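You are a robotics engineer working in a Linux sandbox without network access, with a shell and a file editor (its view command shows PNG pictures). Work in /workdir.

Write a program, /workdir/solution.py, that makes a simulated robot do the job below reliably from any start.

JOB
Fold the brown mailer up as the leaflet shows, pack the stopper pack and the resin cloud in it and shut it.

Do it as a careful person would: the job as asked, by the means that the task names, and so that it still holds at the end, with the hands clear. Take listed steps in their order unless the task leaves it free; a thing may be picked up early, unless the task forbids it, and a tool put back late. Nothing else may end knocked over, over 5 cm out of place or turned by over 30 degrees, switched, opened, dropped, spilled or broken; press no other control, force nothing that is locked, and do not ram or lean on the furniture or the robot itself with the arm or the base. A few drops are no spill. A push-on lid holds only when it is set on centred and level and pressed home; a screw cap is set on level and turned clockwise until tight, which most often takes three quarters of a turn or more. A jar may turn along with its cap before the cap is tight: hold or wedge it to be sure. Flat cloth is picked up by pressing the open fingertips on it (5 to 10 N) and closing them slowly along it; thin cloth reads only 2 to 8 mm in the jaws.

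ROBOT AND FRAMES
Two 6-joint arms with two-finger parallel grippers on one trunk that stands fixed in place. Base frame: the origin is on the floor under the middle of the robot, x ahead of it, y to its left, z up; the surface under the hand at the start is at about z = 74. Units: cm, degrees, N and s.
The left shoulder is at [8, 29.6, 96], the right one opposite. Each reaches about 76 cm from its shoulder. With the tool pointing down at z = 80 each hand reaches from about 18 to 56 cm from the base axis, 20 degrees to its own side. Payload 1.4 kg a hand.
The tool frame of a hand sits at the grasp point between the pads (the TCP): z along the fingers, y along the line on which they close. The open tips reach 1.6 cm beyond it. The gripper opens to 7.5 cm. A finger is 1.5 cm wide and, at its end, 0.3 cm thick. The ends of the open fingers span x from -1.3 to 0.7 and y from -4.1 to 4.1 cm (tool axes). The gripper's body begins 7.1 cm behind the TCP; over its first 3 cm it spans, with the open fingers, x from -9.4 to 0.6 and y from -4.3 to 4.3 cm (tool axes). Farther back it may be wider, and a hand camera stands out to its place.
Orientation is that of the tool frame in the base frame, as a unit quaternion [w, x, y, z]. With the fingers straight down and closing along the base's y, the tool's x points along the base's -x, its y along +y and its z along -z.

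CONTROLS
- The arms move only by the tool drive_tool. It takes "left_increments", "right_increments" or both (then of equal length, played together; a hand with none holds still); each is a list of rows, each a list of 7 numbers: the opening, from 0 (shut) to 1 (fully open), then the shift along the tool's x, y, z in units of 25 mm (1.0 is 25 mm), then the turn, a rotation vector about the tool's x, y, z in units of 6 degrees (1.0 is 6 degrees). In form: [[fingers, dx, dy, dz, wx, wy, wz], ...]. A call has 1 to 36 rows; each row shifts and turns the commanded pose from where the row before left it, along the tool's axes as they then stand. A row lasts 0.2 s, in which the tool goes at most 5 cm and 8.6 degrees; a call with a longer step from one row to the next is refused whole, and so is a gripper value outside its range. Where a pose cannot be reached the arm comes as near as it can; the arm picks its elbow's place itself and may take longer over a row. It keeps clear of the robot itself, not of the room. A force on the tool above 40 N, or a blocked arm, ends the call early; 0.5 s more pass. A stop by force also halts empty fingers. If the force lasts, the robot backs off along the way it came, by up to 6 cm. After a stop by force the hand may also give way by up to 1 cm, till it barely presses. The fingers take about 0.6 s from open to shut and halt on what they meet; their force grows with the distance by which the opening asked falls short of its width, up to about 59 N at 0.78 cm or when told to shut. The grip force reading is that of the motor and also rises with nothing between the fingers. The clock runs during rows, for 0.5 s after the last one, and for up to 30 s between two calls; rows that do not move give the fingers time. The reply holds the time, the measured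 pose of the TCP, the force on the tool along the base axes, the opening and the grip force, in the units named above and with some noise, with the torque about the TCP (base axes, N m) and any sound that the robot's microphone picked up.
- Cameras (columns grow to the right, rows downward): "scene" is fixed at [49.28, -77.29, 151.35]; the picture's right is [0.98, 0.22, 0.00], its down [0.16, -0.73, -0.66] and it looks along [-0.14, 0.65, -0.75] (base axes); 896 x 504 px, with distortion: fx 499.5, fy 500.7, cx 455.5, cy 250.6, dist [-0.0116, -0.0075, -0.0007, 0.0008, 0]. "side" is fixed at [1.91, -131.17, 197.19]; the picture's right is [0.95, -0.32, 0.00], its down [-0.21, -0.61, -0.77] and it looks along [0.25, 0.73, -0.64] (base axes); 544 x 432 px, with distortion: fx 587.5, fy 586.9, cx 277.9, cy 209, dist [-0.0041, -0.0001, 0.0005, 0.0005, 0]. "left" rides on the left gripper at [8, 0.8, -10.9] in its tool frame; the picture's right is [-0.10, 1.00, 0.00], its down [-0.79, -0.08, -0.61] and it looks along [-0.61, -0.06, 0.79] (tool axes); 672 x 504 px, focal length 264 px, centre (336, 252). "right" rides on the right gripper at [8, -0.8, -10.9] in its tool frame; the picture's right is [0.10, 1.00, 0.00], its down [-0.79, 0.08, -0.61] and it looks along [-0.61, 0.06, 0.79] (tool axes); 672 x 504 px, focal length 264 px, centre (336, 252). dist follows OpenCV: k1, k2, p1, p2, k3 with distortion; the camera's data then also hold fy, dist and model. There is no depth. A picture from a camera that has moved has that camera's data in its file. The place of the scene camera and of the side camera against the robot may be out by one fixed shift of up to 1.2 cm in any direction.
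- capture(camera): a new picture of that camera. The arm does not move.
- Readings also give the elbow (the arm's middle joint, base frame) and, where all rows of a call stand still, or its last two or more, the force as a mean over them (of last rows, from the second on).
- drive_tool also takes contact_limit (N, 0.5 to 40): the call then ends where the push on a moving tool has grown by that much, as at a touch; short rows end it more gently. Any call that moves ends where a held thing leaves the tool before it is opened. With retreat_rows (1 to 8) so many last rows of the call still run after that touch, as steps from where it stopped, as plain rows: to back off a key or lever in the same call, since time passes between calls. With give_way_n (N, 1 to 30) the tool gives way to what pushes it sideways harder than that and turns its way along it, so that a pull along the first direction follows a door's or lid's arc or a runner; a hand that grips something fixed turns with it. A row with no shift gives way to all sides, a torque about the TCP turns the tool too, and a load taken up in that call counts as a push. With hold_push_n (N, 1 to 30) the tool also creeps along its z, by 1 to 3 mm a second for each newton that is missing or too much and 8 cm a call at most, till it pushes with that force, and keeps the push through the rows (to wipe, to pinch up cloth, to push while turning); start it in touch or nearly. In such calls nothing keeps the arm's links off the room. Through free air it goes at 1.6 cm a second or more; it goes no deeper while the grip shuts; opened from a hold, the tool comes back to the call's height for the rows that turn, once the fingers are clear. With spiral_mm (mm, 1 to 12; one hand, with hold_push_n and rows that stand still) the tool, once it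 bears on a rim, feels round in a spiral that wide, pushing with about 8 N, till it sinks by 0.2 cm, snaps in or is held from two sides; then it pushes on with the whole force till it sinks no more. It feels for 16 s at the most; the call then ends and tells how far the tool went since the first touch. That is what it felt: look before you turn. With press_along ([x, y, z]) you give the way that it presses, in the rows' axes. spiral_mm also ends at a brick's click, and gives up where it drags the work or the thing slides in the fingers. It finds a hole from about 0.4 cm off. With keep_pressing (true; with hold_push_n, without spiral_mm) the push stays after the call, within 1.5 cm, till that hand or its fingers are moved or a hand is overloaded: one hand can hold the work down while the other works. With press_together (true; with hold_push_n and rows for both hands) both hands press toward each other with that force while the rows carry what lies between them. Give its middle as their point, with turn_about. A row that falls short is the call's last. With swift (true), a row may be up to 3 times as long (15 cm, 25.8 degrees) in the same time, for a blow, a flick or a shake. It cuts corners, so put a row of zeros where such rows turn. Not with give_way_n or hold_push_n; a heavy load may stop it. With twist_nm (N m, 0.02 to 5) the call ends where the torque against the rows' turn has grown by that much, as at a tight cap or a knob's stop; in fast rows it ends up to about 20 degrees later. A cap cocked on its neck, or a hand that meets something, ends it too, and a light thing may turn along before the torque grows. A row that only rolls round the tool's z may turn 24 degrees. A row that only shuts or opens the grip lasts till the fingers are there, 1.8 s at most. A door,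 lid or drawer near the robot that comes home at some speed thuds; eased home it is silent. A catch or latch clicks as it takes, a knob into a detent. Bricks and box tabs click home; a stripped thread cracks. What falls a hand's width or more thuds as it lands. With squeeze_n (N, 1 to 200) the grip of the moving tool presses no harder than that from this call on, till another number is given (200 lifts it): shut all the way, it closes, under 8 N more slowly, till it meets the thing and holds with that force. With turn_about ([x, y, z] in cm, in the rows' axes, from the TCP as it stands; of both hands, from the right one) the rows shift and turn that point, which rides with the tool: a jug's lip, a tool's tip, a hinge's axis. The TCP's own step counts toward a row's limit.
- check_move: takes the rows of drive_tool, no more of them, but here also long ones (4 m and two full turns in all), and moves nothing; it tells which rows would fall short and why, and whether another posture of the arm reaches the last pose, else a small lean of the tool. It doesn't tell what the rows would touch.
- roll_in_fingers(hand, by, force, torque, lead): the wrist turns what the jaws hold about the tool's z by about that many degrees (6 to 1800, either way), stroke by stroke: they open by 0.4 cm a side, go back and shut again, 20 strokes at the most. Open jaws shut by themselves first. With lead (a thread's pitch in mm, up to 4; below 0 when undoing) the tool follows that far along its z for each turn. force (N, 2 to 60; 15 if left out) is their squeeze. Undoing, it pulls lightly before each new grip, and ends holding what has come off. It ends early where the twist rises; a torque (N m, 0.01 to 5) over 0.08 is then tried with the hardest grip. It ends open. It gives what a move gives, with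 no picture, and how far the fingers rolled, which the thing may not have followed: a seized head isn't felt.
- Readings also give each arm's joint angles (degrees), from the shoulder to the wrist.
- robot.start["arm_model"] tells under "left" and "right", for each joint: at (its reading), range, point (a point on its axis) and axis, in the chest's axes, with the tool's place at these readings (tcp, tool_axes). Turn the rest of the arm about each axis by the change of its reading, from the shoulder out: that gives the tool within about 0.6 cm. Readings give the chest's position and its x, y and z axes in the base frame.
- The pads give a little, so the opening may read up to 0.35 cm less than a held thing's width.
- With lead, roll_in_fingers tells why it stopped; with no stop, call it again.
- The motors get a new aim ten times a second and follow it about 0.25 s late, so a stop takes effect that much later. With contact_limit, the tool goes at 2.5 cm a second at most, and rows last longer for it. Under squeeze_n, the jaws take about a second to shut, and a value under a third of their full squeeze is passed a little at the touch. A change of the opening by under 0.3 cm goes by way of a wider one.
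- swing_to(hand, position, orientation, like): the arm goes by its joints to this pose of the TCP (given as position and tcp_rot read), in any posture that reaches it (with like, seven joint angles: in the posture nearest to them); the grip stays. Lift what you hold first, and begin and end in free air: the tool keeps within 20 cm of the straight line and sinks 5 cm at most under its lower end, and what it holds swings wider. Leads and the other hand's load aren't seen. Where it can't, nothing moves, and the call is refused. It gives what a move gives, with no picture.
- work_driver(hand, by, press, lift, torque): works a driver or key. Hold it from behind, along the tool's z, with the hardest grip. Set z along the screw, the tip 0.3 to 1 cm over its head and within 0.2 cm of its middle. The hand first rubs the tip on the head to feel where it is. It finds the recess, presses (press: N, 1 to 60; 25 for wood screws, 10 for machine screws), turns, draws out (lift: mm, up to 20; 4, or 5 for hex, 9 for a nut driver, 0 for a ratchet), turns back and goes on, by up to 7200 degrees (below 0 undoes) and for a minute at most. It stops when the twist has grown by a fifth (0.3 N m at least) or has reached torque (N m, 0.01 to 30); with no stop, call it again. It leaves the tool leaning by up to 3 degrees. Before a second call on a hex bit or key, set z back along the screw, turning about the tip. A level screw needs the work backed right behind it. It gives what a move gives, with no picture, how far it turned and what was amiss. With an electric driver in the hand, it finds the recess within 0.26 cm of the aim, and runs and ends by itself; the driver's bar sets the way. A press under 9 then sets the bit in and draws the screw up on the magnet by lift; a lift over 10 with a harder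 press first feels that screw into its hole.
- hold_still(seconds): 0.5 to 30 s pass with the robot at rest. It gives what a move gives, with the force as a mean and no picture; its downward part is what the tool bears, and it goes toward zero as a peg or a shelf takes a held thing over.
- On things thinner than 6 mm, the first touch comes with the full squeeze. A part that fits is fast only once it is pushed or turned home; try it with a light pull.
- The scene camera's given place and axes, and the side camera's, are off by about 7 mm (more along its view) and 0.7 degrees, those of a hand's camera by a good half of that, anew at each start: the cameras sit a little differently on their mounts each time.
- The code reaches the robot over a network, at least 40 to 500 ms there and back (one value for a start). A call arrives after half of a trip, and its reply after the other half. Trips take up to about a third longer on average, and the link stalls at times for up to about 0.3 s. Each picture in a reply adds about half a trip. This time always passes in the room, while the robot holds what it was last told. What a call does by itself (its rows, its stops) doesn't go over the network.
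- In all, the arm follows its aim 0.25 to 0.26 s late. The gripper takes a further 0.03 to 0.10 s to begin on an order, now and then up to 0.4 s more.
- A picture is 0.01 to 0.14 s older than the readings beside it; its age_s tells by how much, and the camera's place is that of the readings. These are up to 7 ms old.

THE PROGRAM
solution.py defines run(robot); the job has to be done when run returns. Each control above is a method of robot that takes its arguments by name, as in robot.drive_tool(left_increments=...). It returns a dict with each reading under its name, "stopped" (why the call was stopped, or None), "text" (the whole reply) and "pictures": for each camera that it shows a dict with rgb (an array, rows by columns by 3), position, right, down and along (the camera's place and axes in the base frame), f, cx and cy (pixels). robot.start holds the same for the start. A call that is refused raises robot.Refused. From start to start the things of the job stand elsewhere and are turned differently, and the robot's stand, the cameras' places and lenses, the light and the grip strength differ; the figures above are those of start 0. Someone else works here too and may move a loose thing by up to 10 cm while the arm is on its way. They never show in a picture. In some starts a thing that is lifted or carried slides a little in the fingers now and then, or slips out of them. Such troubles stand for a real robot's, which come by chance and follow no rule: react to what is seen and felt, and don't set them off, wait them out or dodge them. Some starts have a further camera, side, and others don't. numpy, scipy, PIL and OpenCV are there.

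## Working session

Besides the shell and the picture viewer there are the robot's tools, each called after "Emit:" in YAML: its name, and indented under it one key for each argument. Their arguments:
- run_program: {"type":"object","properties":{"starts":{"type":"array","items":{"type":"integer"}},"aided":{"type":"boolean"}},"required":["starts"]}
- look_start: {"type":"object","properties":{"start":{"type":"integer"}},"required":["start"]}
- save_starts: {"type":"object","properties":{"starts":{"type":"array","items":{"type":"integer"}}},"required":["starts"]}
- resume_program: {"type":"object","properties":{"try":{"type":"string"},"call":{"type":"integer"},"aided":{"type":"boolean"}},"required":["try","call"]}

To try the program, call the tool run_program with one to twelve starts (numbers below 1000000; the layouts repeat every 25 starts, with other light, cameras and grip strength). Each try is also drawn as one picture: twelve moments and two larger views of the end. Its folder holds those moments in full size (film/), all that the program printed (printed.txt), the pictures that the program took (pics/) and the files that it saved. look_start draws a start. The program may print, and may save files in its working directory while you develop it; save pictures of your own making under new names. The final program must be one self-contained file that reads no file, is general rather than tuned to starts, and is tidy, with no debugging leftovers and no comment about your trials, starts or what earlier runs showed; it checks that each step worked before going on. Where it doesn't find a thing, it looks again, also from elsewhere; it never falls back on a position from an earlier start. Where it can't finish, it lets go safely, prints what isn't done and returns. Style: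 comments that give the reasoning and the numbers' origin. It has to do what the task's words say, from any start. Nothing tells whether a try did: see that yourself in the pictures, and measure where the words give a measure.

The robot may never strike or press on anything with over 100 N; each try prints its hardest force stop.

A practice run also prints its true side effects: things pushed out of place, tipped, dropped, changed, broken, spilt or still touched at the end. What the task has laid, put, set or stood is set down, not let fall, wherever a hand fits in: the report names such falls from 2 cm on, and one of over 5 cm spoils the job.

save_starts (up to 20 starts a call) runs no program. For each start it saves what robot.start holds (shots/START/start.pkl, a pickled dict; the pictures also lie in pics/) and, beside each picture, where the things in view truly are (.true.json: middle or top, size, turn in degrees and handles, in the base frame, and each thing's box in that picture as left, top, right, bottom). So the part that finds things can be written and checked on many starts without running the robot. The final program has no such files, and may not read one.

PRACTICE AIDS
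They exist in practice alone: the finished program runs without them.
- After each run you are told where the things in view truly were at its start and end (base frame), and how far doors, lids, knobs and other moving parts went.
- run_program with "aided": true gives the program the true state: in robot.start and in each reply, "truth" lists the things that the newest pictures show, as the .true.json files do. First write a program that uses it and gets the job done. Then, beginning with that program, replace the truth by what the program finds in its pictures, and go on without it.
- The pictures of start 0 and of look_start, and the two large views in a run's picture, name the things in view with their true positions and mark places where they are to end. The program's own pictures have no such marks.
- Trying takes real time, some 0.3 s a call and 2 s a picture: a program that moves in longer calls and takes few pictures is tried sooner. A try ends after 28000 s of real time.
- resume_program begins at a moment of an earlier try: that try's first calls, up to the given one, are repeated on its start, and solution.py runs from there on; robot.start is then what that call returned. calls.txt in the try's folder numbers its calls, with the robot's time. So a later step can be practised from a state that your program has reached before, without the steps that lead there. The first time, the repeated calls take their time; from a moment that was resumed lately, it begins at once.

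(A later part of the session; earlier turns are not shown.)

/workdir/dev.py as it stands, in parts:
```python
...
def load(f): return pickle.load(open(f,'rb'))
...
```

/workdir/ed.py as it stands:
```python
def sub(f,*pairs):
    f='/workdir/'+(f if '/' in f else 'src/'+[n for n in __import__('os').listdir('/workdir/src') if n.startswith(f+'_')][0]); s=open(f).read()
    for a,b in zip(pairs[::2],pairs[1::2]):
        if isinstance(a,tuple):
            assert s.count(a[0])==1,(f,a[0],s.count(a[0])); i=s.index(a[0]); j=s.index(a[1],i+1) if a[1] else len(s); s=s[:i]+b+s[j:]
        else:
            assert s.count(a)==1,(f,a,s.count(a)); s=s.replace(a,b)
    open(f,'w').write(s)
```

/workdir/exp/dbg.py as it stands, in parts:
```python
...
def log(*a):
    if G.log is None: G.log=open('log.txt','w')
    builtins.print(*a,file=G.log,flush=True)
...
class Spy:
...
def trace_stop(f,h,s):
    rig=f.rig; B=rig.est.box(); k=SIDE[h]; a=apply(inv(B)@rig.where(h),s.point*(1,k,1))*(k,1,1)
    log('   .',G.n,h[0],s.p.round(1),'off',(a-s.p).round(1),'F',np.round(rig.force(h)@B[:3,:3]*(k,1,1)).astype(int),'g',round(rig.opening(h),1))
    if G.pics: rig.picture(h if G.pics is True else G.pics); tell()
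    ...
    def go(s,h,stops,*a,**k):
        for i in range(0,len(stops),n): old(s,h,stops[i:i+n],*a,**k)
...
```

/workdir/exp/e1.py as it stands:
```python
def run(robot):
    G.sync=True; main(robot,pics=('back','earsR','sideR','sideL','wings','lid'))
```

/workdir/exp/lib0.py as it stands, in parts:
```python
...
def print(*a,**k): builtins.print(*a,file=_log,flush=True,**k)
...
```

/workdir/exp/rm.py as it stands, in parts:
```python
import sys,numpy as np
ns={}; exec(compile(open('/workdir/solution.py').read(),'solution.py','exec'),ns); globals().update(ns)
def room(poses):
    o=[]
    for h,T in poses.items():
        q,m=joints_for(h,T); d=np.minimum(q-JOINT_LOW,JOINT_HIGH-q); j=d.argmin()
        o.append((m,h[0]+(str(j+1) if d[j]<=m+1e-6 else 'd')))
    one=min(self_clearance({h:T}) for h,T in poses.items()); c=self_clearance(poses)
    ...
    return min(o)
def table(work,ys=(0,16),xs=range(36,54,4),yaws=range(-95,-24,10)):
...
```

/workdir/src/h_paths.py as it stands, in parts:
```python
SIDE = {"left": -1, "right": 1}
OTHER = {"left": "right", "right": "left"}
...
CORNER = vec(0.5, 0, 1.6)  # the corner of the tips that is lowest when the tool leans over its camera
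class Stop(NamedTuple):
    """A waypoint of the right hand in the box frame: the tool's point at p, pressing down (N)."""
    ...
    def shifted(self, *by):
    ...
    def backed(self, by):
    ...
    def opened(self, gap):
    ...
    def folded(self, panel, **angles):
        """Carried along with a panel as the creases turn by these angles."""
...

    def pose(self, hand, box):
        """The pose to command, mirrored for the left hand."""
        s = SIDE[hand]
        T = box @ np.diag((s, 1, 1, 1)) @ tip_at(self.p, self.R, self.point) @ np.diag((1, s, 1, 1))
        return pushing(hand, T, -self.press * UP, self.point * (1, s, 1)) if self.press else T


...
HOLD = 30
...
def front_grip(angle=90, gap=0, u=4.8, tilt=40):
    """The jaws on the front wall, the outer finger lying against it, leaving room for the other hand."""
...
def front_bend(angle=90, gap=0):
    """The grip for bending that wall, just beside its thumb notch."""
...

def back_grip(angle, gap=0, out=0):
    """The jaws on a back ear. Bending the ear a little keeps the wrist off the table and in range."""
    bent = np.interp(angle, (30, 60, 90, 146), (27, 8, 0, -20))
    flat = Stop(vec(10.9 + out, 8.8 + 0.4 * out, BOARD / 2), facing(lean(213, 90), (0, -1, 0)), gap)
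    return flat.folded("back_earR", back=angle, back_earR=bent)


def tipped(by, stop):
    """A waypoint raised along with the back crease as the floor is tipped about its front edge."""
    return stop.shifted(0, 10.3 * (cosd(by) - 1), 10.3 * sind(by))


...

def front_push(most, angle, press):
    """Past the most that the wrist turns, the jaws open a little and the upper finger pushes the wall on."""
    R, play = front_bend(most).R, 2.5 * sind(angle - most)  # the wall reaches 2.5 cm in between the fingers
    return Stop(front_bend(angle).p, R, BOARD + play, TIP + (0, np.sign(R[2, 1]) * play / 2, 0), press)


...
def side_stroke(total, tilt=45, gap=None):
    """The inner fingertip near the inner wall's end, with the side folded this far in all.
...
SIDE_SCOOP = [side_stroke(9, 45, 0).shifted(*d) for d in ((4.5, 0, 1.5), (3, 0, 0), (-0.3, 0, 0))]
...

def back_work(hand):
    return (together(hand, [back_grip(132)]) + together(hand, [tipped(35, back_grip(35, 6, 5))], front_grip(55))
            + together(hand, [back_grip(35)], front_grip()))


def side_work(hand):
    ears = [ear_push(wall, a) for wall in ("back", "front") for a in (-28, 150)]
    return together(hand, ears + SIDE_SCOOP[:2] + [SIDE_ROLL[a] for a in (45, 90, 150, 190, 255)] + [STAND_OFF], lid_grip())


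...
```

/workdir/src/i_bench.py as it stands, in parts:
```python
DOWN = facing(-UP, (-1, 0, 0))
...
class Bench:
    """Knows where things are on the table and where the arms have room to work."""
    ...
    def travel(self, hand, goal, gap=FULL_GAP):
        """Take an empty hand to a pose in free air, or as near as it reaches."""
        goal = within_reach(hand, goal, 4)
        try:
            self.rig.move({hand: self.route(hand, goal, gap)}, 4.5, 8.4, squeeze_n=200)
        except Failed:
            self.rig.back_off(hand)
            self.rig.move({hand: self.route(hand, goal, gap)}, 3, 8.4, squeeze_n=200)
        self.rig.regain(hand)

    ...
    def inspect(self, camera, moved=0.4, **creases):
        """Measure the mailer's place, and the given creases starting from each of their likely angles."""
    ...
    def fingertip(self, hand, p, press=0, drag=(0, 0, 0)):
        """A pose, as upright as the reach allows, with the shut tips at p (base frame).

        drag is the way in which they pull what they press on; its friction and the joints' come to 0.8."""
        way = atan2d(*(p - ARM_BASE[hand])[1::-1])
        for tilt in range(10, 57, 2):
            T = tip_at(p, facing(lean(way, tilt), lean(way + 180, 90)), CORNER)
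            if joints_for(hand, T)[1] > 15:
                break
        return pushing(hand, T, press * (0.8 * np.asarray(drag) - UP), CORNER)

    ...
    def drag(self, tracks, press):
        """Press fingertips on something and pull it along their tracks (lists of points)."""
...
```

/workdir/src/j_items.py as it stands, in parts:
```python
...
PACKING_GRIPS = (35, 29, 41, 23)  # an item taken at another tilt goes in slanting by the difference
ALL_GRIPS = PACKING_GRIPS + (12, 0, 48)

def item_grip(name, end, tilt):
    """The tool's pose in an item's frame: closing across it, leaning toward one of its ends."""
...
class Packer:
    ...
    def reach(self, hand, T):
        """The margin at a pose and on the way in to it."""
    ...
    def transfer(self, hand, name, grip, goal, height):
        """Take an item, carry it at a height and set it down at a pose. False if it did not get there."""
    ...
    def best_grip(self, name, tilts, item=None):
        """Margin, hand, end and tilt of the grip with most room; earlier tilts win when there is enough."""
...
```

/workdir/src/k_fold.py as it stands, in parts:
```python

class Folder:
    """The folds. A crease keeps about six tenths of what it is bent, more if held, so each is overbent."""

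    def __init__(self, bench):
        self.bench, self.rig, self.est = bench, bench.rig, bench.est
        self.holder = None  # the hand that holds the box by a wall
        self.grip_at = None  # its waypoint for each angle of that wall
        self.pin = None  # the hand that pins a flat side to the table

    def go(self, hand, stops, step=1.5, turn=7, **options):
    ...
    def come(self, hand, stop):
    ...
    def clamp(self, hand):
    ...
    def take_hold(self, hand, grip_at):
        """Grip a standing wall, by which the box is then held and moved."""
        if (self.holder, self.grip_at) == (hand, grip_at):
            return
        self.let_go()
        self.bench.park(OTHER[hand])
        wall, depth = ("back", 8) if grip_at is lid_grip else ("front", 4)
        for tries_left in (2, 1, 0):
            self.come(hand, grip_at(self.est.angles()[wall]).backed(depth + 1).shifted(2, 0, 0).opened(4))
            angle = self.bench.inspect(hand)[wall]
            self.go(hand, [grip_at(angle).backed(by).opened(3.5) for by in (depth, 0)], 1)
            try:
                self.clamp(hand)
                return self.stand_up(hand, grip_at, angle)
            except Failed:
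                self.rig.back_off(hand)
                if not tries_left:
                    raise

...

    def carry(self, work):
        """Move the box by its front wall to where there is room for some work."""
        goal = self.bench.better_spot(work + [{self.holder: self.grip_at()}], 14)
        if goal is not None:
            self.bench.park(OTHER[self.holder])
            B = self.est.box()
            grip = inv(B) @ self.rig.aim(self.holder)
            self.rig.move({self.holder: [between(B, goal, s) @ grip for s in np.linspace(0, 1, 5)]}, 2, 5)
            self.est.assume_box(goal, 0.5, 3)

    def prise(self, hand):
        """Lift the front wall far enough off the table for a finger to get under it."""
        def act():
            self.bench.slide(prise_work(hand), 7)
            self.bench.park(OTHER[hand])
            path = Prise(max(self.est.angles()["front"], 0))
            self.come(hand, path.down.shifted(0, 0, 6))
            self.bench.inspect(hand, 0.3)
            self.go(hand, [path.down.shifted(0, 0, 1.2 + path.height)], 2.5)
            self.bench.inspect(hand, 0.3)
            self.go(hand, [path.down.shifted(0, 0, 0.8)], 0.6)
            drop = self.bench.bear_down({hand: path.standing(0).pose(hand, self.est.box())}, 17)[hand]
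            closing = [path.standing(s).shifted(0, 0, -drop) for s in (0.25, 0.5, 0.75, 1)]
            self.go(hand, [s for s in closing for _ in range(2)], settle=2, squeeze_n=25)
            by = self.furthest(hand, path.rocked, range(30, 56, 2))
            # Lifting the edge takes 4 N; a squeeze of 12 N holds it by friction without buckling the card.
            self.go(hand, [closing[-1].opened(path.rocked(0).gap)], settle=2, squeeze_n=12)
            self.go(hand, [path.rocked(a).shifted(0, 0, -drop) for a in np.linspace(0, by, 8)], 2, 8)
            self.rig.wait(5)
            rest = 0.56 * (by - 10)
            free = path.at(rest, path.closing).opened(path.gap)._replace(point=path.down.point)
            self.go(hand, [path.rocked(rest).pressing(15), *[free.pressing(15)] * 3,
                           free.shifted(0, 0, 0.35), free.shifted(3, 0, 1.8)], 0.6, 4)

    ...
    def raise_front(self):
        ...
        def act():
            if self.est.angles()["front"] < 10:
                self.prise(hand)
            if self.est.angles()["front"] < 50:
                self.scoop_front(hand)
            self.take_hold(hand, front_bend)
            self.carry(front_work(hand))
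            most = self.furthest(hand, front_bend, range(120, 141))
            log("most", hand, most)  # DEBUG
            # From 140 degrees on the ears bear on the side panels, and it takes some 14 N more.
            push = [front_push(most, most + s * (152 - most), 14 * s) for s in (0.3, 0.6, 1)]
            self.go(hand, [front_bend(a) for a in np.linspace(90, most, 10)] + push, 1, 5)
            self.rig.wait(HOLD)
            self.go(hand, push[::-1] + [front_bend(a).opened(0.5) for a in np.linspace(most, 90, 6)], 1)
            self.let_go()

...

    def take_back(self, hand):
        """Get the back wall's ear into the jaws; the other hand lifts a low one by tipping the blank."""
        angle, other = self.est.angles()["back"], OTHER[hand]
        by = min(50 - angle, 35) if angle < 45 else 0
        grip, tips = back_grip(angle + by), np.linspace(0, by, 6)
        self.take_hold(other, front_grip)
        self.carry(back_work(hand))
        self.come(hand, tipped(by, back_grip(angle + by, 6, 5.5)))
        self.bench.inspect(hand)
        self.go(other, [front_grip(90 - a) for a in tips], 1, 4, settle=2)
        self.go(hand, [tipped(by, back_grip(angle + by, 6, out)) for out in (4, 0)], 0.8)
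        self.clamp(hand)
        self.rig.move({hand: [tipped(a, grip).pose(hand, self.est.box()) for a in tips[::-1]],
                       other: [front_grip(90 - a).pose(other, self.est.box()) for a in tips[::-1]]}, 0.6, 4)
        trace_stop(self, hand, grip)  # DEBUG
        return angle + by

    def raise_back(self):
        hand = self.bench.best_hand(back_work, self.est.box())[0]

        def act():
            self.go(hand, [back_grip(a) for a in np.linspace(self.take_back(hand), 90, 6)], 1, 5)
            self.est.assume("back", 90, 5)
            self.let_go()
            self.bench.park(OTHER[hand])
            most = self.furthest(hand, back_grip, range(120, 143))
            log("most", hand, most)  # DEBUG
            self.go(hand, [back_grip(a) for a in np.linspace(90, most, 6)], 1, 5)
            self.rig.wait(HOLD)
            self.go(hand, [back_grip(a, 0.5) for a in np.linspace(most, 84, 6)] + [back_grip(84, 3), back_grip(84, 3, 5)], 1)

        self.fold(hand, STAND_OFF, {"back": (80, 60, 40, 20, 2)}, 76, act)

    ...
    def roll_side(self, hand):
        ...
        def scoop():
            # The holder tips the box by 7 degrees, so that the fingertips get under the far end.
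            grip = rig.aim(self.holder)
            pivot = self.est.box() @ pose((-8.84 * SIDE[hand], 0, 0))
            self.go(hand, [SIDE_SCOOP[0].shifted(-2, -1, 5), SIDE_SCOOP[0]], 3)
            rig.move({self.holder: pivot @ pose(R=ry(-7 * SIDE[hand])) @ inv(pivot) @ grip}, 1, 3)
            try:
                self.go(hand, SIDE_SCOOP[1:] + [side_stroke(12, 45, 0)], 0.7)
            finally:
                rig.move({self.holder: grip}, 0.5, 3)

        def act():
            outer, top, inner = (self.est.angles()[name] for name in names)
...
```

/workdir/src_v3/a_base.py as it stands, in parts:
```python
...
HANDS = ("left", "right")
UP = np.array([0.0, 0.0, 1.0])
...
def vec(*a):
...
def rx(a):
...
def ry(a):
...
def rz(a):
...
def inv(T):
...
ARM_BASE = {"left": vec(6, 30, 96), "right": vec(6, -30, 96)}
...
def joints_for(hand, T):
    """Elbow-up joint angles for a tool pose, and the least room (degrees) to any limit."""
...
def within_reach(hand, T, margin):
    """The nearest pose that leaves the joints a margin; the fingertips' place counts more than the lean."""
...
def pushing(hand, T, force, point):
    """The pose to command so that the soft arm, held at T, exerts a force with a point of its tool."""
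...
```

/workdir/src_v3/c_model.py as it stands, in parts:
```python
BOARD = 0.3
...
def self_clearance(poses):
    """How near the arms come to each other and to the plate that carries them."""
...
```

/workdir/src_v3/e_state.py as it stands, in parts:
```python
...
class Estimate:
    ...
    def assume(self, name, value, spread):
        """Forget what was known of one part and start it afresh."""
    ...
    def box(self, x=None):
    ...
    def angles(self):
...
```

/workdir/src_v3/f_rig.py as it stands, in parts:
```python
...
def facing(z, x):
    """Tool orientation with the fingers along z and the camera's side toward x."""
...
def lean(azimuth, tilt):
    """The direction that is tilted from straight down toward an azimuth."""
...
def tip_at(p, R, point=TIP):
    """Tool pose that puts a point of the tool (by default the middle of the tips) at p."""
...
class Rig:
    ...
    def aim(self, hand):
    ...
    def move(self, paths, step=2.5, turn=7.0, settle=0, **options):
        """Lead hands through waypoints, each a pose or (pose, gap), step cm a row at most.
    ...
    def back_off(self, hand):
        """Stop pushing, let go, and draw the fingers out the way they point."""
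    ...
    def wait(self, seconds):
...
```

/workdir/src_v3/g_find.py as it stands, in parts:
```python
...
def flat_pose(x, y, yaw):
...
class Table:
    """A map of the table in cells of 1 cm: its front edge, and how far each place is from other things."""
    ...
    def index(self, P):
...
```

```bash
cd /workdir; ./brief 64 | sed 's/slide\[[^ ]*/S/g'; ./ll 64/11 front | head -30
```

```text
0: @survey:35 gc14 g[44.] @clear:49 S S -1(0) 24(22) lost 83(84) @front:120 F:missed the card -1(-0) F:missed the card -1(-0) F:missed the card -1(-0) F:missed the card -1(-0) FAILED back the crease 'back' does not stay folded
2: @survey:35 gc14 g[38.] @clear:49 S 26(24) lost 84(85) @front:92 F:missed the card -0(-0) F:missed the card -0(-0) F:missed the card 0(0) F:missed the card 0(-0) FAILED back the crease 'back' does not stay folded
3: @survey:35 gp14 g[52.] gc8 g[50.] gc7 g[50.] gc-4 routeleft146 FAILED clear a move ended early: stopped in row 2 (left hand): the arm was blocked; the co
11: @survey:35 gp14 g[30. gp14 g[30. gp14 g[52. gc14 g[40.] @clear:72 S 24(22) lost 83(84) @front:116 F:missed the card -1(0) F:missed the card -1(0) F:missed the card -1(0) F:missed the card -1(-0) FAILED back the crease 'back' does not stay folded
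13: @survey:35 gp14 g[48. gc-37 gc14 g[32.] @clear:69 S S S 25(23) lost 83(84) @front:136 F:missed the card -1(0) F:missed the card -1(0) F:missed the card -1(-0) F:missed the card -1(0) FAILED back the crease 'back' does not stay folded
20: @survey:35 gp14 g[62. lost gp14 g[62. gc7 g[46.] @clear:75 S 28(27) routeleft3113 lost routeleft4619 routeleft4610 FAILED front a move ended early: out of reach
#### 064_start11 @front 116 t=267 spot [44 2 -57] -> [44 2 -60] 18 13 spot [44 2 -57] -> [40 8 -110] 16 -109 == fold back 0
118 r [10. -6.1 8.1] off [0.4 -0.3 -0.1] F [1 -1 2] g 4.1 -56.0 0 front=84 120 43.8 1.6 -57 err 0.7 0.3 -1 m 202/214
121 r [4.8 -5.7 4.3] off [0.5 -0.2 -0.1] F [2 0 2] g 3.5 -56.0 0 front=84
124 r [4.8 -5.2 4.3] off [0.4 -0.1 -0. ] F [-1 -6 1] g 0.3 -57.0 1 front=89 spot [44 2 -57] -> [44 2 -60] 18 12
127 l [15.7 6.3 12. ] off [-0. -0.1 0.1] F [0 -2 1] g 6.0 -60.0 0 front=90 129 44.0 2.4 -60 err 0.3 0.6 0 m 270/271
130 r [4.8 -7.5 3.5] off [0.5 -0.1 -0.1] F [0 3 0] g 0.3 -59.0 0 front=56
132 l [10.7 5.7 8.9] off [-0. -0.1 0.3] F [2 -1 2] g 6.0 -59.0 0 front=56 failed: the jaws missed the card
136 r [4.8 -5.2 4.3] off [0.4 -0.1 -0. ] F [0 -8 0] g 0.3 -60.0 0 front=90
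138 l [17. -3. 13.] off [-0. -0.2 0.1] F [-2 2 1] g 7.5 -60.0 0 front=90 140 43.7 2.7 -60 err 0.5 0.3 -0 back:-1~1(0) m 245/261 == fold back 1 spot [44 3 -60] -> [44 3 -60] 18 18
141 l [15.7 6.3 12. ] off [-0. -0. 0.1] F [0 -4 1] g 6.0 -60.0 0 front=90 143 43.8 3.0 -60 err 0.3 0.7 0 m 267/270
144 r [4.8 -7.5 3.5] off [0.4 -0. -0.1] F [0 3 0] g 0.3 -60.0 0 front=56
146 l [10.7 5.7 8.9] off [-0.1 -0.1 0.3] F [1 -1 1] g 6.0 -60.0 0 front=56 failed: the jaws missed the card
150 r [4.8 -5.2 4.3] off [0.4 -0. -0. ] F [-2 -6 1] g 0.3 -60.0 1 front=90
152 l [17. -3. 13.] off [-0.1 -0.2 0.1] F [-1 3 0] g 7.5 -60.0 1 front=90 154 43.5 3.2 -61 err 0.3 0.3 -1 tilt 1 back:-1~1(0) m 246/260 == fold back 2 spot [43 3 -61] -> [43 3 -61] 18 18
155 l [15.7 6.3 12. ] off [-0.1 -0.1 0. ] F [0 -1 2] g 6.0 -60.0 1 front=90 157 43.7 3.5 -60 err 0.2 0.6 -0 tilt 1 m 266/270
158 r [4.8 -7.5 3.5] off [0.5 0. -0.1] F [1 4 0] g 0.3 -60.0 0 front=55
160 l [10.7 5.8 8.9] off [0. -0.1 0.2] F [2 -3 1] g 6.0 -60.0 0 front=55 failed: the jaws missed the card
164 r [4.8 -5.2 4.3] off [0.4 0. -0. ] F [-1 -6 2] g 0.3 -60.0 1 front=90
166 l [17. -3. 13.] off [-0.1 -0.2 -0. ] F [0 3 0] g 7.5 -60.0 1 front=90 168 43.5 3.7 -61 err 0.4 0.3 -1 tilt 1 back:-1~1(0) m 249/262 == fold back 3 spot [43 4 -61] -> [43 4 -61] 18 18
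169 l [15.7 6.3 12. ] off [-0. -0. -0.] F [0 -1 0] g 6.0 -60.0 1 front=90 171 43.7 4.0 -60 err 0.3 0.6 -0 tilt 1 m 267/271
172 r [4.8 -7.5 3.5] off [0.5 0.1 -0.1] F [0 2 0] g 0.3 -60.0 0 front=55
174 l [10.7 5.7 8.9] off [-0.1 -0.2 0.3] F [2 -1 3] g 6.0 -60.0 0 front=55 failed: the jaws missed the card
178 r [4.8 -5.2 4.3] off [0.4 0.1 -0. ] F [0 -7 2] g 0.2 -60.0 1 front=90
180 l [17. -3. 13.] off [-0.1 -0.2 -0. ] F [-2 3 1] g 7.5 -60.0 1 front=90 182 43.6 4.3 -61 err 0.4 0.3 -1 tilt 1 back:-1~1(-0) m 245/262 FAILED back the crease 'back' does not stay folded -60.0 1 front=90
```

```bash
cd /workdir; ./ll 64/11 clear front | tail -12; cat mvs | head -20; ./ll 64/20 clear | tail -12; ./lg 64/3 survey;  ./lg 64/11 survey clear; ./lg 64/20 survey clear
```

```text
93 l [6. -5.1 0. ] off [0.4 -0.1 -0.1] F [-2 1 22] g 5.9
95 l [9. -5.1 1.9] off [0. -0.2 -0.2] F [-5 1 -1] g 7.5
96 l [8. -6. 8.] off [0. -0.1 -0.1] F [-4 2 -1] g 7.5 97 43.2 1.8 -58 err 0.6 0.2 -1 front:24~1(22) m 227/237 spot [43 2 -58] -> [46 12 -60] 18 10
98 r [19.5 -1.5 4.2] off [0.1 -0.2 -0.1] F [1 1 2] g 0.0
99 r [19.5 -1.5 1.4] off [0.1 -0.1 0.2] F [1 -1 2] g 0.0
101 l [7. -11. 7.] off [0.1 0. -0.2] F [-2 0 -1] g 3.0 102 43.2 1.8 -58 err 0.6 0.2 -1 m 241/248
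103 l [2.4 -8.9 1.9] off [0.1 -0. -0. ] F [4 0 2] g 3.0 104 >>row 7 l held thing
104 l [2.4 -7.8 3.4] off [0. 0. -0.2] F [2 1 -1] g 0.4
109 l [2.4 -5.2 4.3] off [-0.2 0.4 0.2] F [6 -2 1] g 0.2 spot [43 2 -58] -> [43 2 -58] 18 18 most left 140
110 l [2.4 -1.5 2.1] off [0.3 -0.4 -0.3] F [1 -5 13] g 0.8
112 l [2.4 -5.2 4.3] off [0.1 0. -0.1] F [-5 3 -3] g 0.5
115 l [17. 2. 10.] off [-0. 0. 0.] F [-2 2 -1] g 4.5 116 43.6 1.9 -57 err 0.3 0.3 -1 front:83~1(84) m 347/358 @front 116 t=267
#!/usr/bin/env python3
# mv run/start from to : command vs reading per move (base frame)
import sys,glob,pickle
sys.path.insert(0,'/workdir')
from dev import *
n,_,st=sys.argv[1].partition('/')
d=sorted(glob.glob(f'/workdir/runs/{int(n):03d}_start'+(st or '*')))[-1]
f=open(d+'/moves.pkl','rb'); hs=sys.argv[4].split(',') if len(sys.argv)>4 else HANDS
np.set_printoptions(precision=1,suppress=True)
while 1:
    try: n,c,r=pickle.load(f)
    except EOFError: break
    if int(sys.argv[2])<=n<=int(sys.argv[3]):
        print(n,*[f"{h[0]} {apply(tool_pose(r,h),TIP)} lag {apply(tool_pose(r,h),TIP)-apply(c[h],TIP)} {pose_change(c[h],tool_pose(r,h))[3:]} F{np.round(r[h+'_force']).astype(int)} g{r[h+'_finger_gap']:.1f}/{r[h+'_grip_force']:.0f}".replace('  ',' ').replace('[ ','[') for h in hs])
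96 l [6. -8.1 -0.1] off [0. 0.2 -0.1] F [-1 -3 14] g 6.4
97 l [6. -5.1 -0.3] off [0.5 0.2 0. ] F [-5 5 22] g 5.9
99 l [9. -5.1 1.9] off [-0.2 -0.1 0.1] F [-5 0 -2] g 7.5
100 l [8. -6. 8.] off [-0.1 0. 0.1] F [-4 1 -1] g 7.5 101 42.3 9.7 -40 err -0.9 -0.3 0 front:28~1(27) m 258/276 spot [42 10 -40] -> [44 8 -40] 12 5
102 r [19.5 -1.5 4.2] off [0.3 -0. 0.5] F [-4 -8 0] g 0.0
103 r [19.5 -1.5 1.4] off [0.3 -0.1 0.5] F [0 0 2] g 0.0 route left 31 13 !! close 105 -0.9
105 l [7. -11. 7.] off [-0.3 -0.2 0.4] F [-1 0 2] g 3.0 106 42.2 9.7 -39 err -0.9 -0.5 1 m 234/254 !! close 107 -0.6
107 l [2.4 -8.7 2.3] off [-0.2 0. 0.3] F [2 1 1] g 3.0 108 >>row 6 l held thing
108 l [2.4 -7.8 3.4] off [-0.3 0.1 0.2] F [-4 -4 -4] g 0.4
113 l [2.4 -5.2 4.3] off [-0.4 0.4 0.3] F [0 -1 3] g 0.2 spot [42 10 -39] -> [38 14 -30] 17 13 most left 140
115 l [2.4 -1.5 2.1] off [0.1 -0.3 0.1] F [-4 1 12] g 0.8
117 l [2.4 -5.2 4.3] off [0. -0. 0.1] F [-1 0 -2] g 0.5 route left 46 19 !! close 119 -0.5 119 >> left hand out of reach, approached as far as the arm can: row 13 (row 13: the arm would meet the robot's body; short by 1.0 cm and 1.0 degrees) route left 46 10 !! close 121 -0.5 121 >> left hand out of reach, approached as far as the arm can: row 6 (row 6: the arm would meet the robot's body; short by 1.5 cm and 1.0 degrees) FAILED front a move ended early: out of reach -31.0 0 front=84
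#### 064_start3
@survey 35 t=47
spot [41 31 -25] -> [46 10 -45] 14 -77
spot [41 31 -25] -> [36 8 -30] -29 -162
spot [46 10 -45] -> [44 14 -30] 18 14
spot [44 14 -30] -> [42 16 -60] 15 -38
spot [44 14 -30] -> [44 14 -100] 16 -197
spot [42 16 -60] -> [42 16 -80] 17 -25
spot [42 16 -60] -> [42 16 -85] 18 -27
grip stopper pack 14 left 0 35
grip to [28 52] 9.8
37 item stopper pack [54.3 7.3] 0.01 err [-0.16 0.39] 1
48 item stopper pack [27.6 52 ] 0.02 err [-0.77 0.24] 1
grip resin cloud 8 left 0 0
grip to [14 50] 11.8
51 item resin cloud [14.3 50.1] 0.03 err [-0.86 0.26] 0
grip resin cloud 7 left 0 0
grip to [14 50] 11.8
58 item resin cloud [5.8 51.4] 0.08 err [-1.14 0.24] 1
grip resin cloud -4 left 0 23
route left 14 6
60 item resin cloud [5.9 51.6] 0.05 err [-1.01 0.36] 0
61 >> the left forearm leant on something, up to 19 N
61 >> stopped in row 2 (left hand): the arm was blocked; the commanded pose is now the measured one
FAILED clear a move ended early: stopped in row 2 (left hand): the arm was blocked; the commanded pose is now the measured one
TRUE [41.8, 30.9, 74.1] -25.0 0
#### 064_start11
@survey 35 t=49
spot [38 1 -61] -> [44 2 -55] 12 -7
spot [38 1 -61] -> [42 8 -135] 4 -29
spot [44 2 -55] -> [42 2 -55] 18 16
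spot [42 2 -55] -> [42 2 -65] 18 10
spot [42 2 -55] -> [40 8 -110] 16 -104
spot [42 2 -65] -> [40 2 -85] 18 -7
spot [42 2 -65] -> [40 4 -85] 18 -30
grip stopper pack 14 right 0 23
grip to [30 -34] 10.0
37 item stopper pack [41 -30.4] 0.02 err [0.52 -0.53] 0
grip stopper pack 14 right 0 23
grip to [30 -34] 10.0
44 item stopper pack [46.1 -25.3] 0.03 err [0.56 -0.54] 0
grip stopper pack 14 right 0 35
grip to [52 -34] 9.3
46 item stopper pack [46 -25.1] 0.02 err [0.51 -0.35] -1
57 item stopper pack [52.2 -34.1] 0.01 err [0.89 -0.57] -1
grip resin cloud 14 left 0 35
grip to [50 40] 10.0
60 item resin cloud [40.3 31.8] 0.04 err [0.69 0.03] -1
71 item resin cloud [50.2 40.3] 0.04 err [0.86 0.26] -2
@clear 72 t=127
#### 064_start20
@survey 35 t=52
spot [32 19 -37] -> [44 8 -40] 12 -11
spot [32 19 -37] -> [34 2 -35] -17 -66
spot [44 8 -40] -> [38 14 -35] 17 13
spot [38 14 -35] -> [40 12 -70] 15 -21
spot [38 14 -35] -> [42 12 -100] 15 -155
spot [40 12 -70] -> [42 12 -80] 18 -7
spot [40 12 -70] -> [40 12 -75] 17 15
grip stopper pack 14 right 0 35
grip to [62 -14] 7.3
37 item stopper pack [53 -4.8] 0.04 err [-0.67 1.07] 1
42 >> stopped in row 3 (right hand): the held thing left the tool; the commanded pose is now the measured one
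grip stopper pack 14 right 0 35
grip to [62 -14] 7.3
48 item stopper pack [53.2 -4.7] 0.03 err [-0.5 1.07] 1
59 item stopper pack [62.1 -14.1] 0.02 err [-0.2 1.2] 1
grip resin cloud 7 left 0 0
grip to [18 46] 12.3
63 item resin cloud [18 46.9] 0.05 err [-1.67 0.67] 0
74 item resin cloud [18.1 46.1] 0.05 err [-1.57 0.65] 1
@clear 75 t=134
```

```bash
cd /workdir; cat > /tmp/e.py <<'EOF'
from ed import sub
sub('h',('def tipped(','def front_push('),
'''def tipping(hand, share):
    """The holder tips the blank about the end of its side by 10 degrees, which lifts the far back ear by 5 cm."""
    return {hand: back_grip(45 - 15 * share).shifted(0, 0.5 * share, 3.2 * share),
            OTHER[hand]: front_grip().tipped(21.9, 10 * share)}


def lid_grip(angle=90, gap=0):
    """The jaws across a wing onto the lid, whose crease is still stiff, so that they hold the back wall."""
    return Stop(vec(6.8, 15.65, BOARD / 2), facing(lean(210, 90), (0, -1, 0)), gap).folded("lid", back=angle + 1)


''',
'''    def pose(self, hand, box):''','''    def tipped(self, u, by):
        """Carried along as the box is tipped about a line on the table, at u."""
        return self._replace(p=(u, 0, 0) + ry(by) @ (self.p - (u, 0, 0)), R=ry(by) @ self.R)

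    def pose(self, hand, box):''',
('def back_work(','def side_work('),
'''def back_work(hand):
    return [{hand: back_grip(132)}, tipping(hand, 1), tipping(hand, 0), {hand: tipping(hand, 1)[hand].backed(5.5)}]


''',
'''def back_grip(angle, gap=0, out=0):''','''def back_grip(angle, gap=0):''',
'vec(10.9 + out, 8.8 + 0.4 * out, BOARD / 2)','vec(10.9, 8.8, BOARD / 2)')
sub('k',
'''        self.grip_at = None  # its waypoint for each angle of that wall
''','''        self.grip_at = None  # its waypoint for each angle of that wall
        self.rest = {"front": 0, "back": 0}  # where the walls stand by themselves
''',
('        wall, depth = ("back", 8)','    def carry('),
'''        wall, depth = HOLDS[grip_at]
        for tries_left in (2, 1, 0):
            self.come(hand, grip_at(self.est.angles()[wall]).backed(depth + 1).shifted(2, 0, 0).opened(4))
            self.rest[wall] = self.bench.inspect(hand)[wall]
            self.go(hand, [grip_at(self.rest[wall]).backed(by).opened(3.5) for by in (depth, 0)], 1)
            try:
                self.clamp(hand)
                return self.stand_up(hand, grip_at, self.rest[wall])
            except Failed:
                self.rig.back_off(hand)
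                if not tries_left:
                    raise

    def stand_up(self, hand, grip_at, angle):
        self.go(hand, [grip_at(a) for a in np.linspace(angle, 90, 5)], 1)
        self.holder, self.grip_at = hand, grip_at
        self.est.assume(HOLDS[grip_at][0], 90, 2)

    def let_go(self):
        if self.holder:
            hand, self.holder = self.holder, None
            wall, depth = HOLDS[self.grip_at]
            grip = self.grip_at(self.rest[wall])
            self.go(hand, [grip, grip.opened(3.5), grip.opened(3.5).backed(depth + 2)], 1.2)
            self.est.assume(wall, self.rest[wall], 3)

''',
'''class Folder:''','''HOLDS = {front_grip: ("front", 4), front_bend: ("front", 4), lid_grip: ("back", 8)}  # the wall, the way in (cm)


class Folder:''',
'''            self.rig.wait(HOLD)
            self.go(hand, push[::-1] + [front_bend(a).opened(0.5) for a in np.linspace(most, 90, 6)], 1)
''','''            self.rig.wait(HOLD + 60 * (self.rig.robot.start["left_position"][0] > 30))
            self.go(hand, push[::-1] + [front_bend(a).opened(0.5) for a in np.linspace(most, 90, 6)], 1)
            self.rest["front"] = 84
''',
'most + s * (152 - most), 14 * s)','most + s * (148 - most), 12 * s)',
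'''            # From 140 degrees on the ears bear on the side panels, and it takes some 14 N more.
''','''            # At 142 degrees the ears bear on the side panels; the wall is pressed against that stop.
''',
('    def take_back(','    def raise_back('),
'''    def take_back(self, hand):
        """Get the back wall's ear into the jaws, and return that wall's angle."""
        angle, other = self.est.angles()["back"], OTHER[hand]
        self.take_hold(other, front_grip)
        self.carry(back_work(hand))
        lowering = [tipping(hand, s) for s in np.linspace(np.interp(angle, (0, 40), (1, 0)), 0, 5)]
        grip = lowering[0][hand] if angle < 45 else back_grip(angle)
        self.come(hand, grip.opened(6).backed(5.5))
        self.bench.inspect(hand)
        self.go(other, [stops[other] for stops in lowering[::-1]], 1, 3, settle=2)
        self.go(hand, [grip.opened(6).backed(by).shifted(0, 0, -0.2 * by) for by in (4.5, 0)], 0.8)
        self.clamp(hand)
        if angle < 45:
            self.rig.move({h: [stops[h].pose(h, self.est.box()) for stops in lowering] for h in HANDS}, 0.6, 3)
        trace_stop(self, hand, back_grip(45))  # DEBUG
        return max(angle, 45)

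''',
'back_grip(84, 3), back_grip(84, 3, 5)]','back_grip(84, 3), back_grip(84, 3).backed(5)]',
('            # The holder tips the box by 7','        def act():\n            outer'),
'''            # The holder tips the box by 7 degrees, so that the fingertips get under the far end.
            grip = rig.aim(self.holder)
            pivot = self.est.box() @ pose((-8.84 * SIDE[hand], 0, 0))
            self.go(hand, [SIDE_SCOOP[0].shifted(-2, -1, 5), SIDE_SCOOP[0]], 3)
            rig.move({self.holder: pivot @ pose(R=ry(-7 * SIDE[hand])) @ inv(pivot) @ grip}, 1, 3)
            try:
                self.go(hand, SIDE_SCOOP[1:] + [side_stroke(12, 45, 0)], 0.7)
            finally:
                rig.move({self.holder: grip}, 0.5, 3)

''')
sub('i','''        goal = within_reach(hand, goal, 4)
''','''        goals = [within_reach(hand, pose(z * UP) @ goal, 4) for z in (0, 1.5, 3, 5, 8)]
        goal = max(goals, key=lambda T: min(self_clearance({hand: T}), 1))
''',
'''        for tilt in range(10, 57, 2):
            T = tip_at(p, facing(lean(way, tilt), lean(way + 180, 90)), CORNER)
            if joints_for(hand, T)[1] > 15:
                break
''','''        poses = [tip_at(p, facing(lean(way, tilt), lean(way + 180, 90)), CORNER)
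                 for tilt in (*range(10, 57, 2), *range(5, -31, -5))]
        T = max(poses, key=lambda T: min(joints_for(hand, T)[1], 15))
''')
sub('j','(12, 0, 48)','(12, 0, 48, -12, -24)')
EOF
python3 /tmp/e.py && ./mk exp/e1.py && ./drys 20 19; cat > /tmp/a.py <<'EOF'
exec(open('/workdir/exp/rm.py').read())
table(back_work('left'),xs=range(38,52,4),ys=(0,14,22),yaws=range(-85,-34,10))
import pickle
d,(t,items,o),n,T=pickle.load(open('/workdir/runs/064_start3/ck_survey.pkl','rb'))
tb=Table.__new__(Table); tb.__dict__.update(t)
b=Bench.__new__(Bench); b.table=tb
for tilt in (12,0,-12,-24,-35):
    G_=flat_pose(6.9,51.4,90)@item_grip('resin cloud',0,tilt); print(tilt,joints_for('left',G_)[0].round(),[round(b.room({'left':G_@pose(-k*UP)})) for k in (0,9)],self_clearance({'left':G_}))
for x in range(20,-8,-3): print(x,[int(tb.to_tall[tb.index((x,y))]) for y in range(80,40,-3)])
EOF
python3 /tmp/a.py
```

```text
20 [645s cpu36] @survey spot[ 34 0 -40]:-14 grip stopper pack 14 right 180 35 grip to [ 64. -16.] 6.1 grip resin cloud 14 left 180 -24 grip to [20. 46.] 12.9 @clear spot[ 34 0 -40]:-14 !! close 48 1.2 !! close 49 1.5 most left 140 !! close 59 1.2 @front most left 142 @sideL grip stopper pack 14 right 180 35 grip resin cloud 14 left 180 29 !! close 150 0.0 @pack spot[ 44 6 -75]:10 spot[ 44 6 -85]:10 @end
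19 [663s cpu42] @survey spot[ 44 22 -55]:11 spot[ 36 8 -30]:-29 spot[ 44 18 -60]:9 spot[ 42 16 -100]:2 grip stopper pack 1 left 180 48 grip stopper pack 14 left 180 35 grip to [56. 60.] 9.2 @clear spot[ 44 22 -55]:11 spot[ 36 8 -30]:-29 spot[ 44 22 -55]:11 most left 140 @front spot[ 44 18 -60]:9 spot[ 42 16 -100]:2 spot[ 44 18 -60]:9 most left 142 @sideL grip stopper pack 14 left 180 35 grip resin cloud 14 left 180 35 !! close 156 -1.2 @pack spot[ 50 14 -75]:10 spot[ 50 14 -95]:10 @wings spot[ 50 12 -150]:8 @end
       -85    -75    -65    -55    -45    -35 |    -85    -75    -65    -55    -45    -35 |    -85    -75    -65    -55    -45    -35
 38   7Dl4      +   9Apl   3Apl  -8Br6 -19Br6 | -27Dl4   1Dl4  10Al3   0Al3  -8Al4 -21Al4 | -41Al6 -26Al6  -9Al6  10Al6 -10Brd -37Brd
 42 -12Dl4      +      +   2Br6 -10Br6 -30Br4 | -26Dl4 -13Dl4  12Dl4   9Al3 -11Br4 -34Brd | -43Dld -28Dl4 -10Dl4  -4Crd -31Brd -57Brd
 46 -32Dld   6Dld  15Br6   0Br6 -25Br4 -31Br4 | -48Dld -20Dl4   4Dl4  -3Brd -30Brd -55Brd | -65Dld -39Dld -22Dl4 -24Brd -51Brd -78Brd
 50 -56Dld -18Dld  12Br4 -18Br4 -29Brd -50Brd | -71Dld -41Dld -12Dl4 -26Brd -52Brd -77Brd | -87Dld -60Dld -30Dld -45Brd -73Brd -98Brd
12 [88. 12. 60.  6.  0. -2.] [0, 5] 0.7638728495322595
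0 [88. 21. 48. 21.  0. -2.] [-5, -5] 3.2
-12 [88. 31. 35. 36. -0. -2.] [-16, -22] 6.003247458139801
-24 [88. 42. 23. 49. -1. -1.] [-25, -36] 9.082588303706492
-35 [89. 52. 11. 62. -1. -1.] [-30, -46] 11.985423178019706
20 [-2, 1, 2, 4, 6, 8, 10, 12, 15, 17, 18, 19, 21, 23]
17 [-4, -2, 1, 2, 4, 6, 8, 10, 13, 14, 15, 17, 18, 21]
14 [-6, -4, -2, -1, 2, 4, 7, 9, 11, 11, 12, 14, 16, 19]
11 [-8, -6, -4, -2, 1, 2, 4, 7, 8, 8, 10, 12, 15, 17]
8 [-10, -9, -6, -4, -2, 1, 2, 4, 5, 6, 8, 10, 13, 16]
5 [-13, -10, -8, -6, -4, -2, 1, 2, 2, 4, 7, 10, 13, 16]
2 [-14, -12, -10, -8, -6, -4, -2, -2, 1, 4, 7, 10, 13, 16]
-1 [-16, -14, -12, -10, -8, -6, -5, -3, 1, 4, 7, 10, 13, 16]
-4 [-18, -16, -14, -12, -10, -8, -6, -3, 1, 4, 7, 10, 13, 16]
-7 [-20, -18, -15, -12, -9, -6, -4, -2, 1, 4, 7, 10, 13, 16]
```

```bash
cd /workdir; ls runs/064_start3/*.jpg | tail -8; ./mont v/a.jpg 2 700 runs/064_start3/p060_left.jpg runs/064_start3/p062_scene.jpg
```

```text
runs/064_start3/p032_right.jpg
runs/064_start3/p034_right.jpg
runs/064_start3/p037_left.jpg
runs/064_start3/p048_left.jpg
runs/064_start3/p051_left.jpg
runs/064_start3/p058_left.jpg
runs/064_start3/p060_left.jpg
runs/064_start3/p062_scene.jpg
```

View /workdir/v/a.jpg

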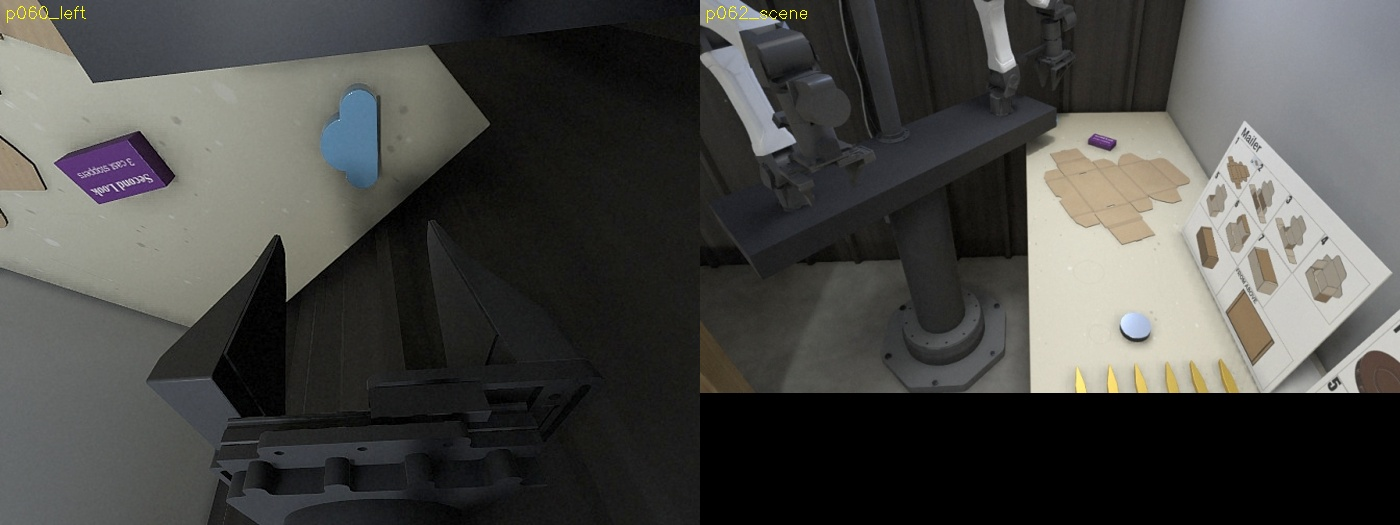

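```bash
cd /workdir; cat > /tmp/e.py <<'EOF'
from ed import sub
sub('a','''def wrap(a):''','''def first_good(options, margin_of, enough):
    """The first option whose margin is enough, or else the best; and its margin."""
    best = None, -np.inf
    for option in options:
        best = max(best, (option, margin_of(option)), key=lambda pair: pair[1])
        if best[1] >= enough:
            break
    return best


def wrap(a):''')
sub('i',('        goals = [within_reach','        try:\n            self.rig.move({hand: self.route'),
'''        goals = (within_reach(hand, pose(z * UP) @ goal, 4) for z in (0, 1.5, 3, 5, 8))
        goal = first_good(goals, lambda T: self_clearance({hand: T}), 1)[0]
''',
('        poses = [tip_at(p, facing(lean(way','        return pushing(hand, T, press'),
'''        poses = (tip_at(p, rz(way) @ rx(sway) @ ry(-tilt) @ DOWN, CORNER) for sway in (0, -22, 22) for tilt in range(10, 57, 3))
        T = first_good(poses, lambda T: self.room({hand: T}, 0), 14)[0]
''')
sub('j',', -12, -24)',', -12)',
('    def best_grip(','    def clear_away'),
'''    def best_grip(self, name, tilts, item=None):
        """Margin, hand, end and tilt of the grip with most room; earlier tilts win when there is enough."""
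        item = self.bench.items[name] if item is None else item
        hands = sorted(HANDS, key=lambda h: np.linalg.norm(item[:3, 3] - ARM_BASE[h]))
        grips = [(hand, end, tilt) for hand in hands for tilt in tilts for end in (0, 180)]
        grip, margin = first_good(grips, lambda g: self.reach(g[0], item @ item_grip(name, *g[1:])), 14)
        return margin, *grip

    def attempt(self, hand, action, *arguments):
        """What an action returns; if a move of it ends early, the hand draws back."""
        try:
            return action(hand, *arguments)
        except Failed as why:
            log("   failed:", why)  # DEBUG
            self.rig.back_off(hand)
            return False

''',
'self.transfer(hand, name, grip, goal, 3.5)','self.attempt(hand, self.transfer, name, grip, goal, 3.5)',
'self.transfer(hand, name, item_grip(name, end, tilt), goal, 9)','self.attempt(hand, self.transfer, name, item_grip(name, end, tilt), goal, 9)',
'''            bench.drag({hand: [top + s * shift for s in np.linspace(0, 1, 4)]}, 6)
            bench.items[name] = pose(shift) @ bench.items[name]
''','''            self.attempt(hand, lambda h: bench.drag({h: [top + s * shift for s in np.linspace(0, 1, 4)]}, 6))
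            bench.items[name] = pose(shift) @ bench.items[name]
''')
EOF
python3 /tmp/e.py && ./mk exp/e1.py && ./drys 13 14
```

```text
13 [665s cpu33] @survey spot[ 42 -12 -100]:3 grip stopper pack 23 right 0 35 grip to [ 42. -38.] 9.8 grip resin cloud -29 left 0 48 grip resin cloud 20 left 0 41 grip to [64. 32.] 9.9 @clear spot[ 42 -12 -100]:3 most left 140 @front most left 142 @sideL grip stopper pack 21 right 0 35 grip resin cloud 37 left 0 35 @pack spot[ 46 0 -80]:10 spot[ 46 0 -90]:10 @end
14 [662s cpu36] @survey spot[ 46 -6 -125]:8 grip stopper pack 17 right 0 23 grip to [ 38. -36.] 10.1 grip resin cloud -4 left 0 48 grip resin cloud 14 left 0 35 grip to [58. 38.] 14.4 @clear spot[ 46 -6 -125]:8 most left 140 @front most left 142 @sideL grip stopper pack 19 right 0 23 grip resin cloud 69 left 0 35 @pack spot[ 46 0 -80]:10 spot[ 46 0 -90]:10 @end
```

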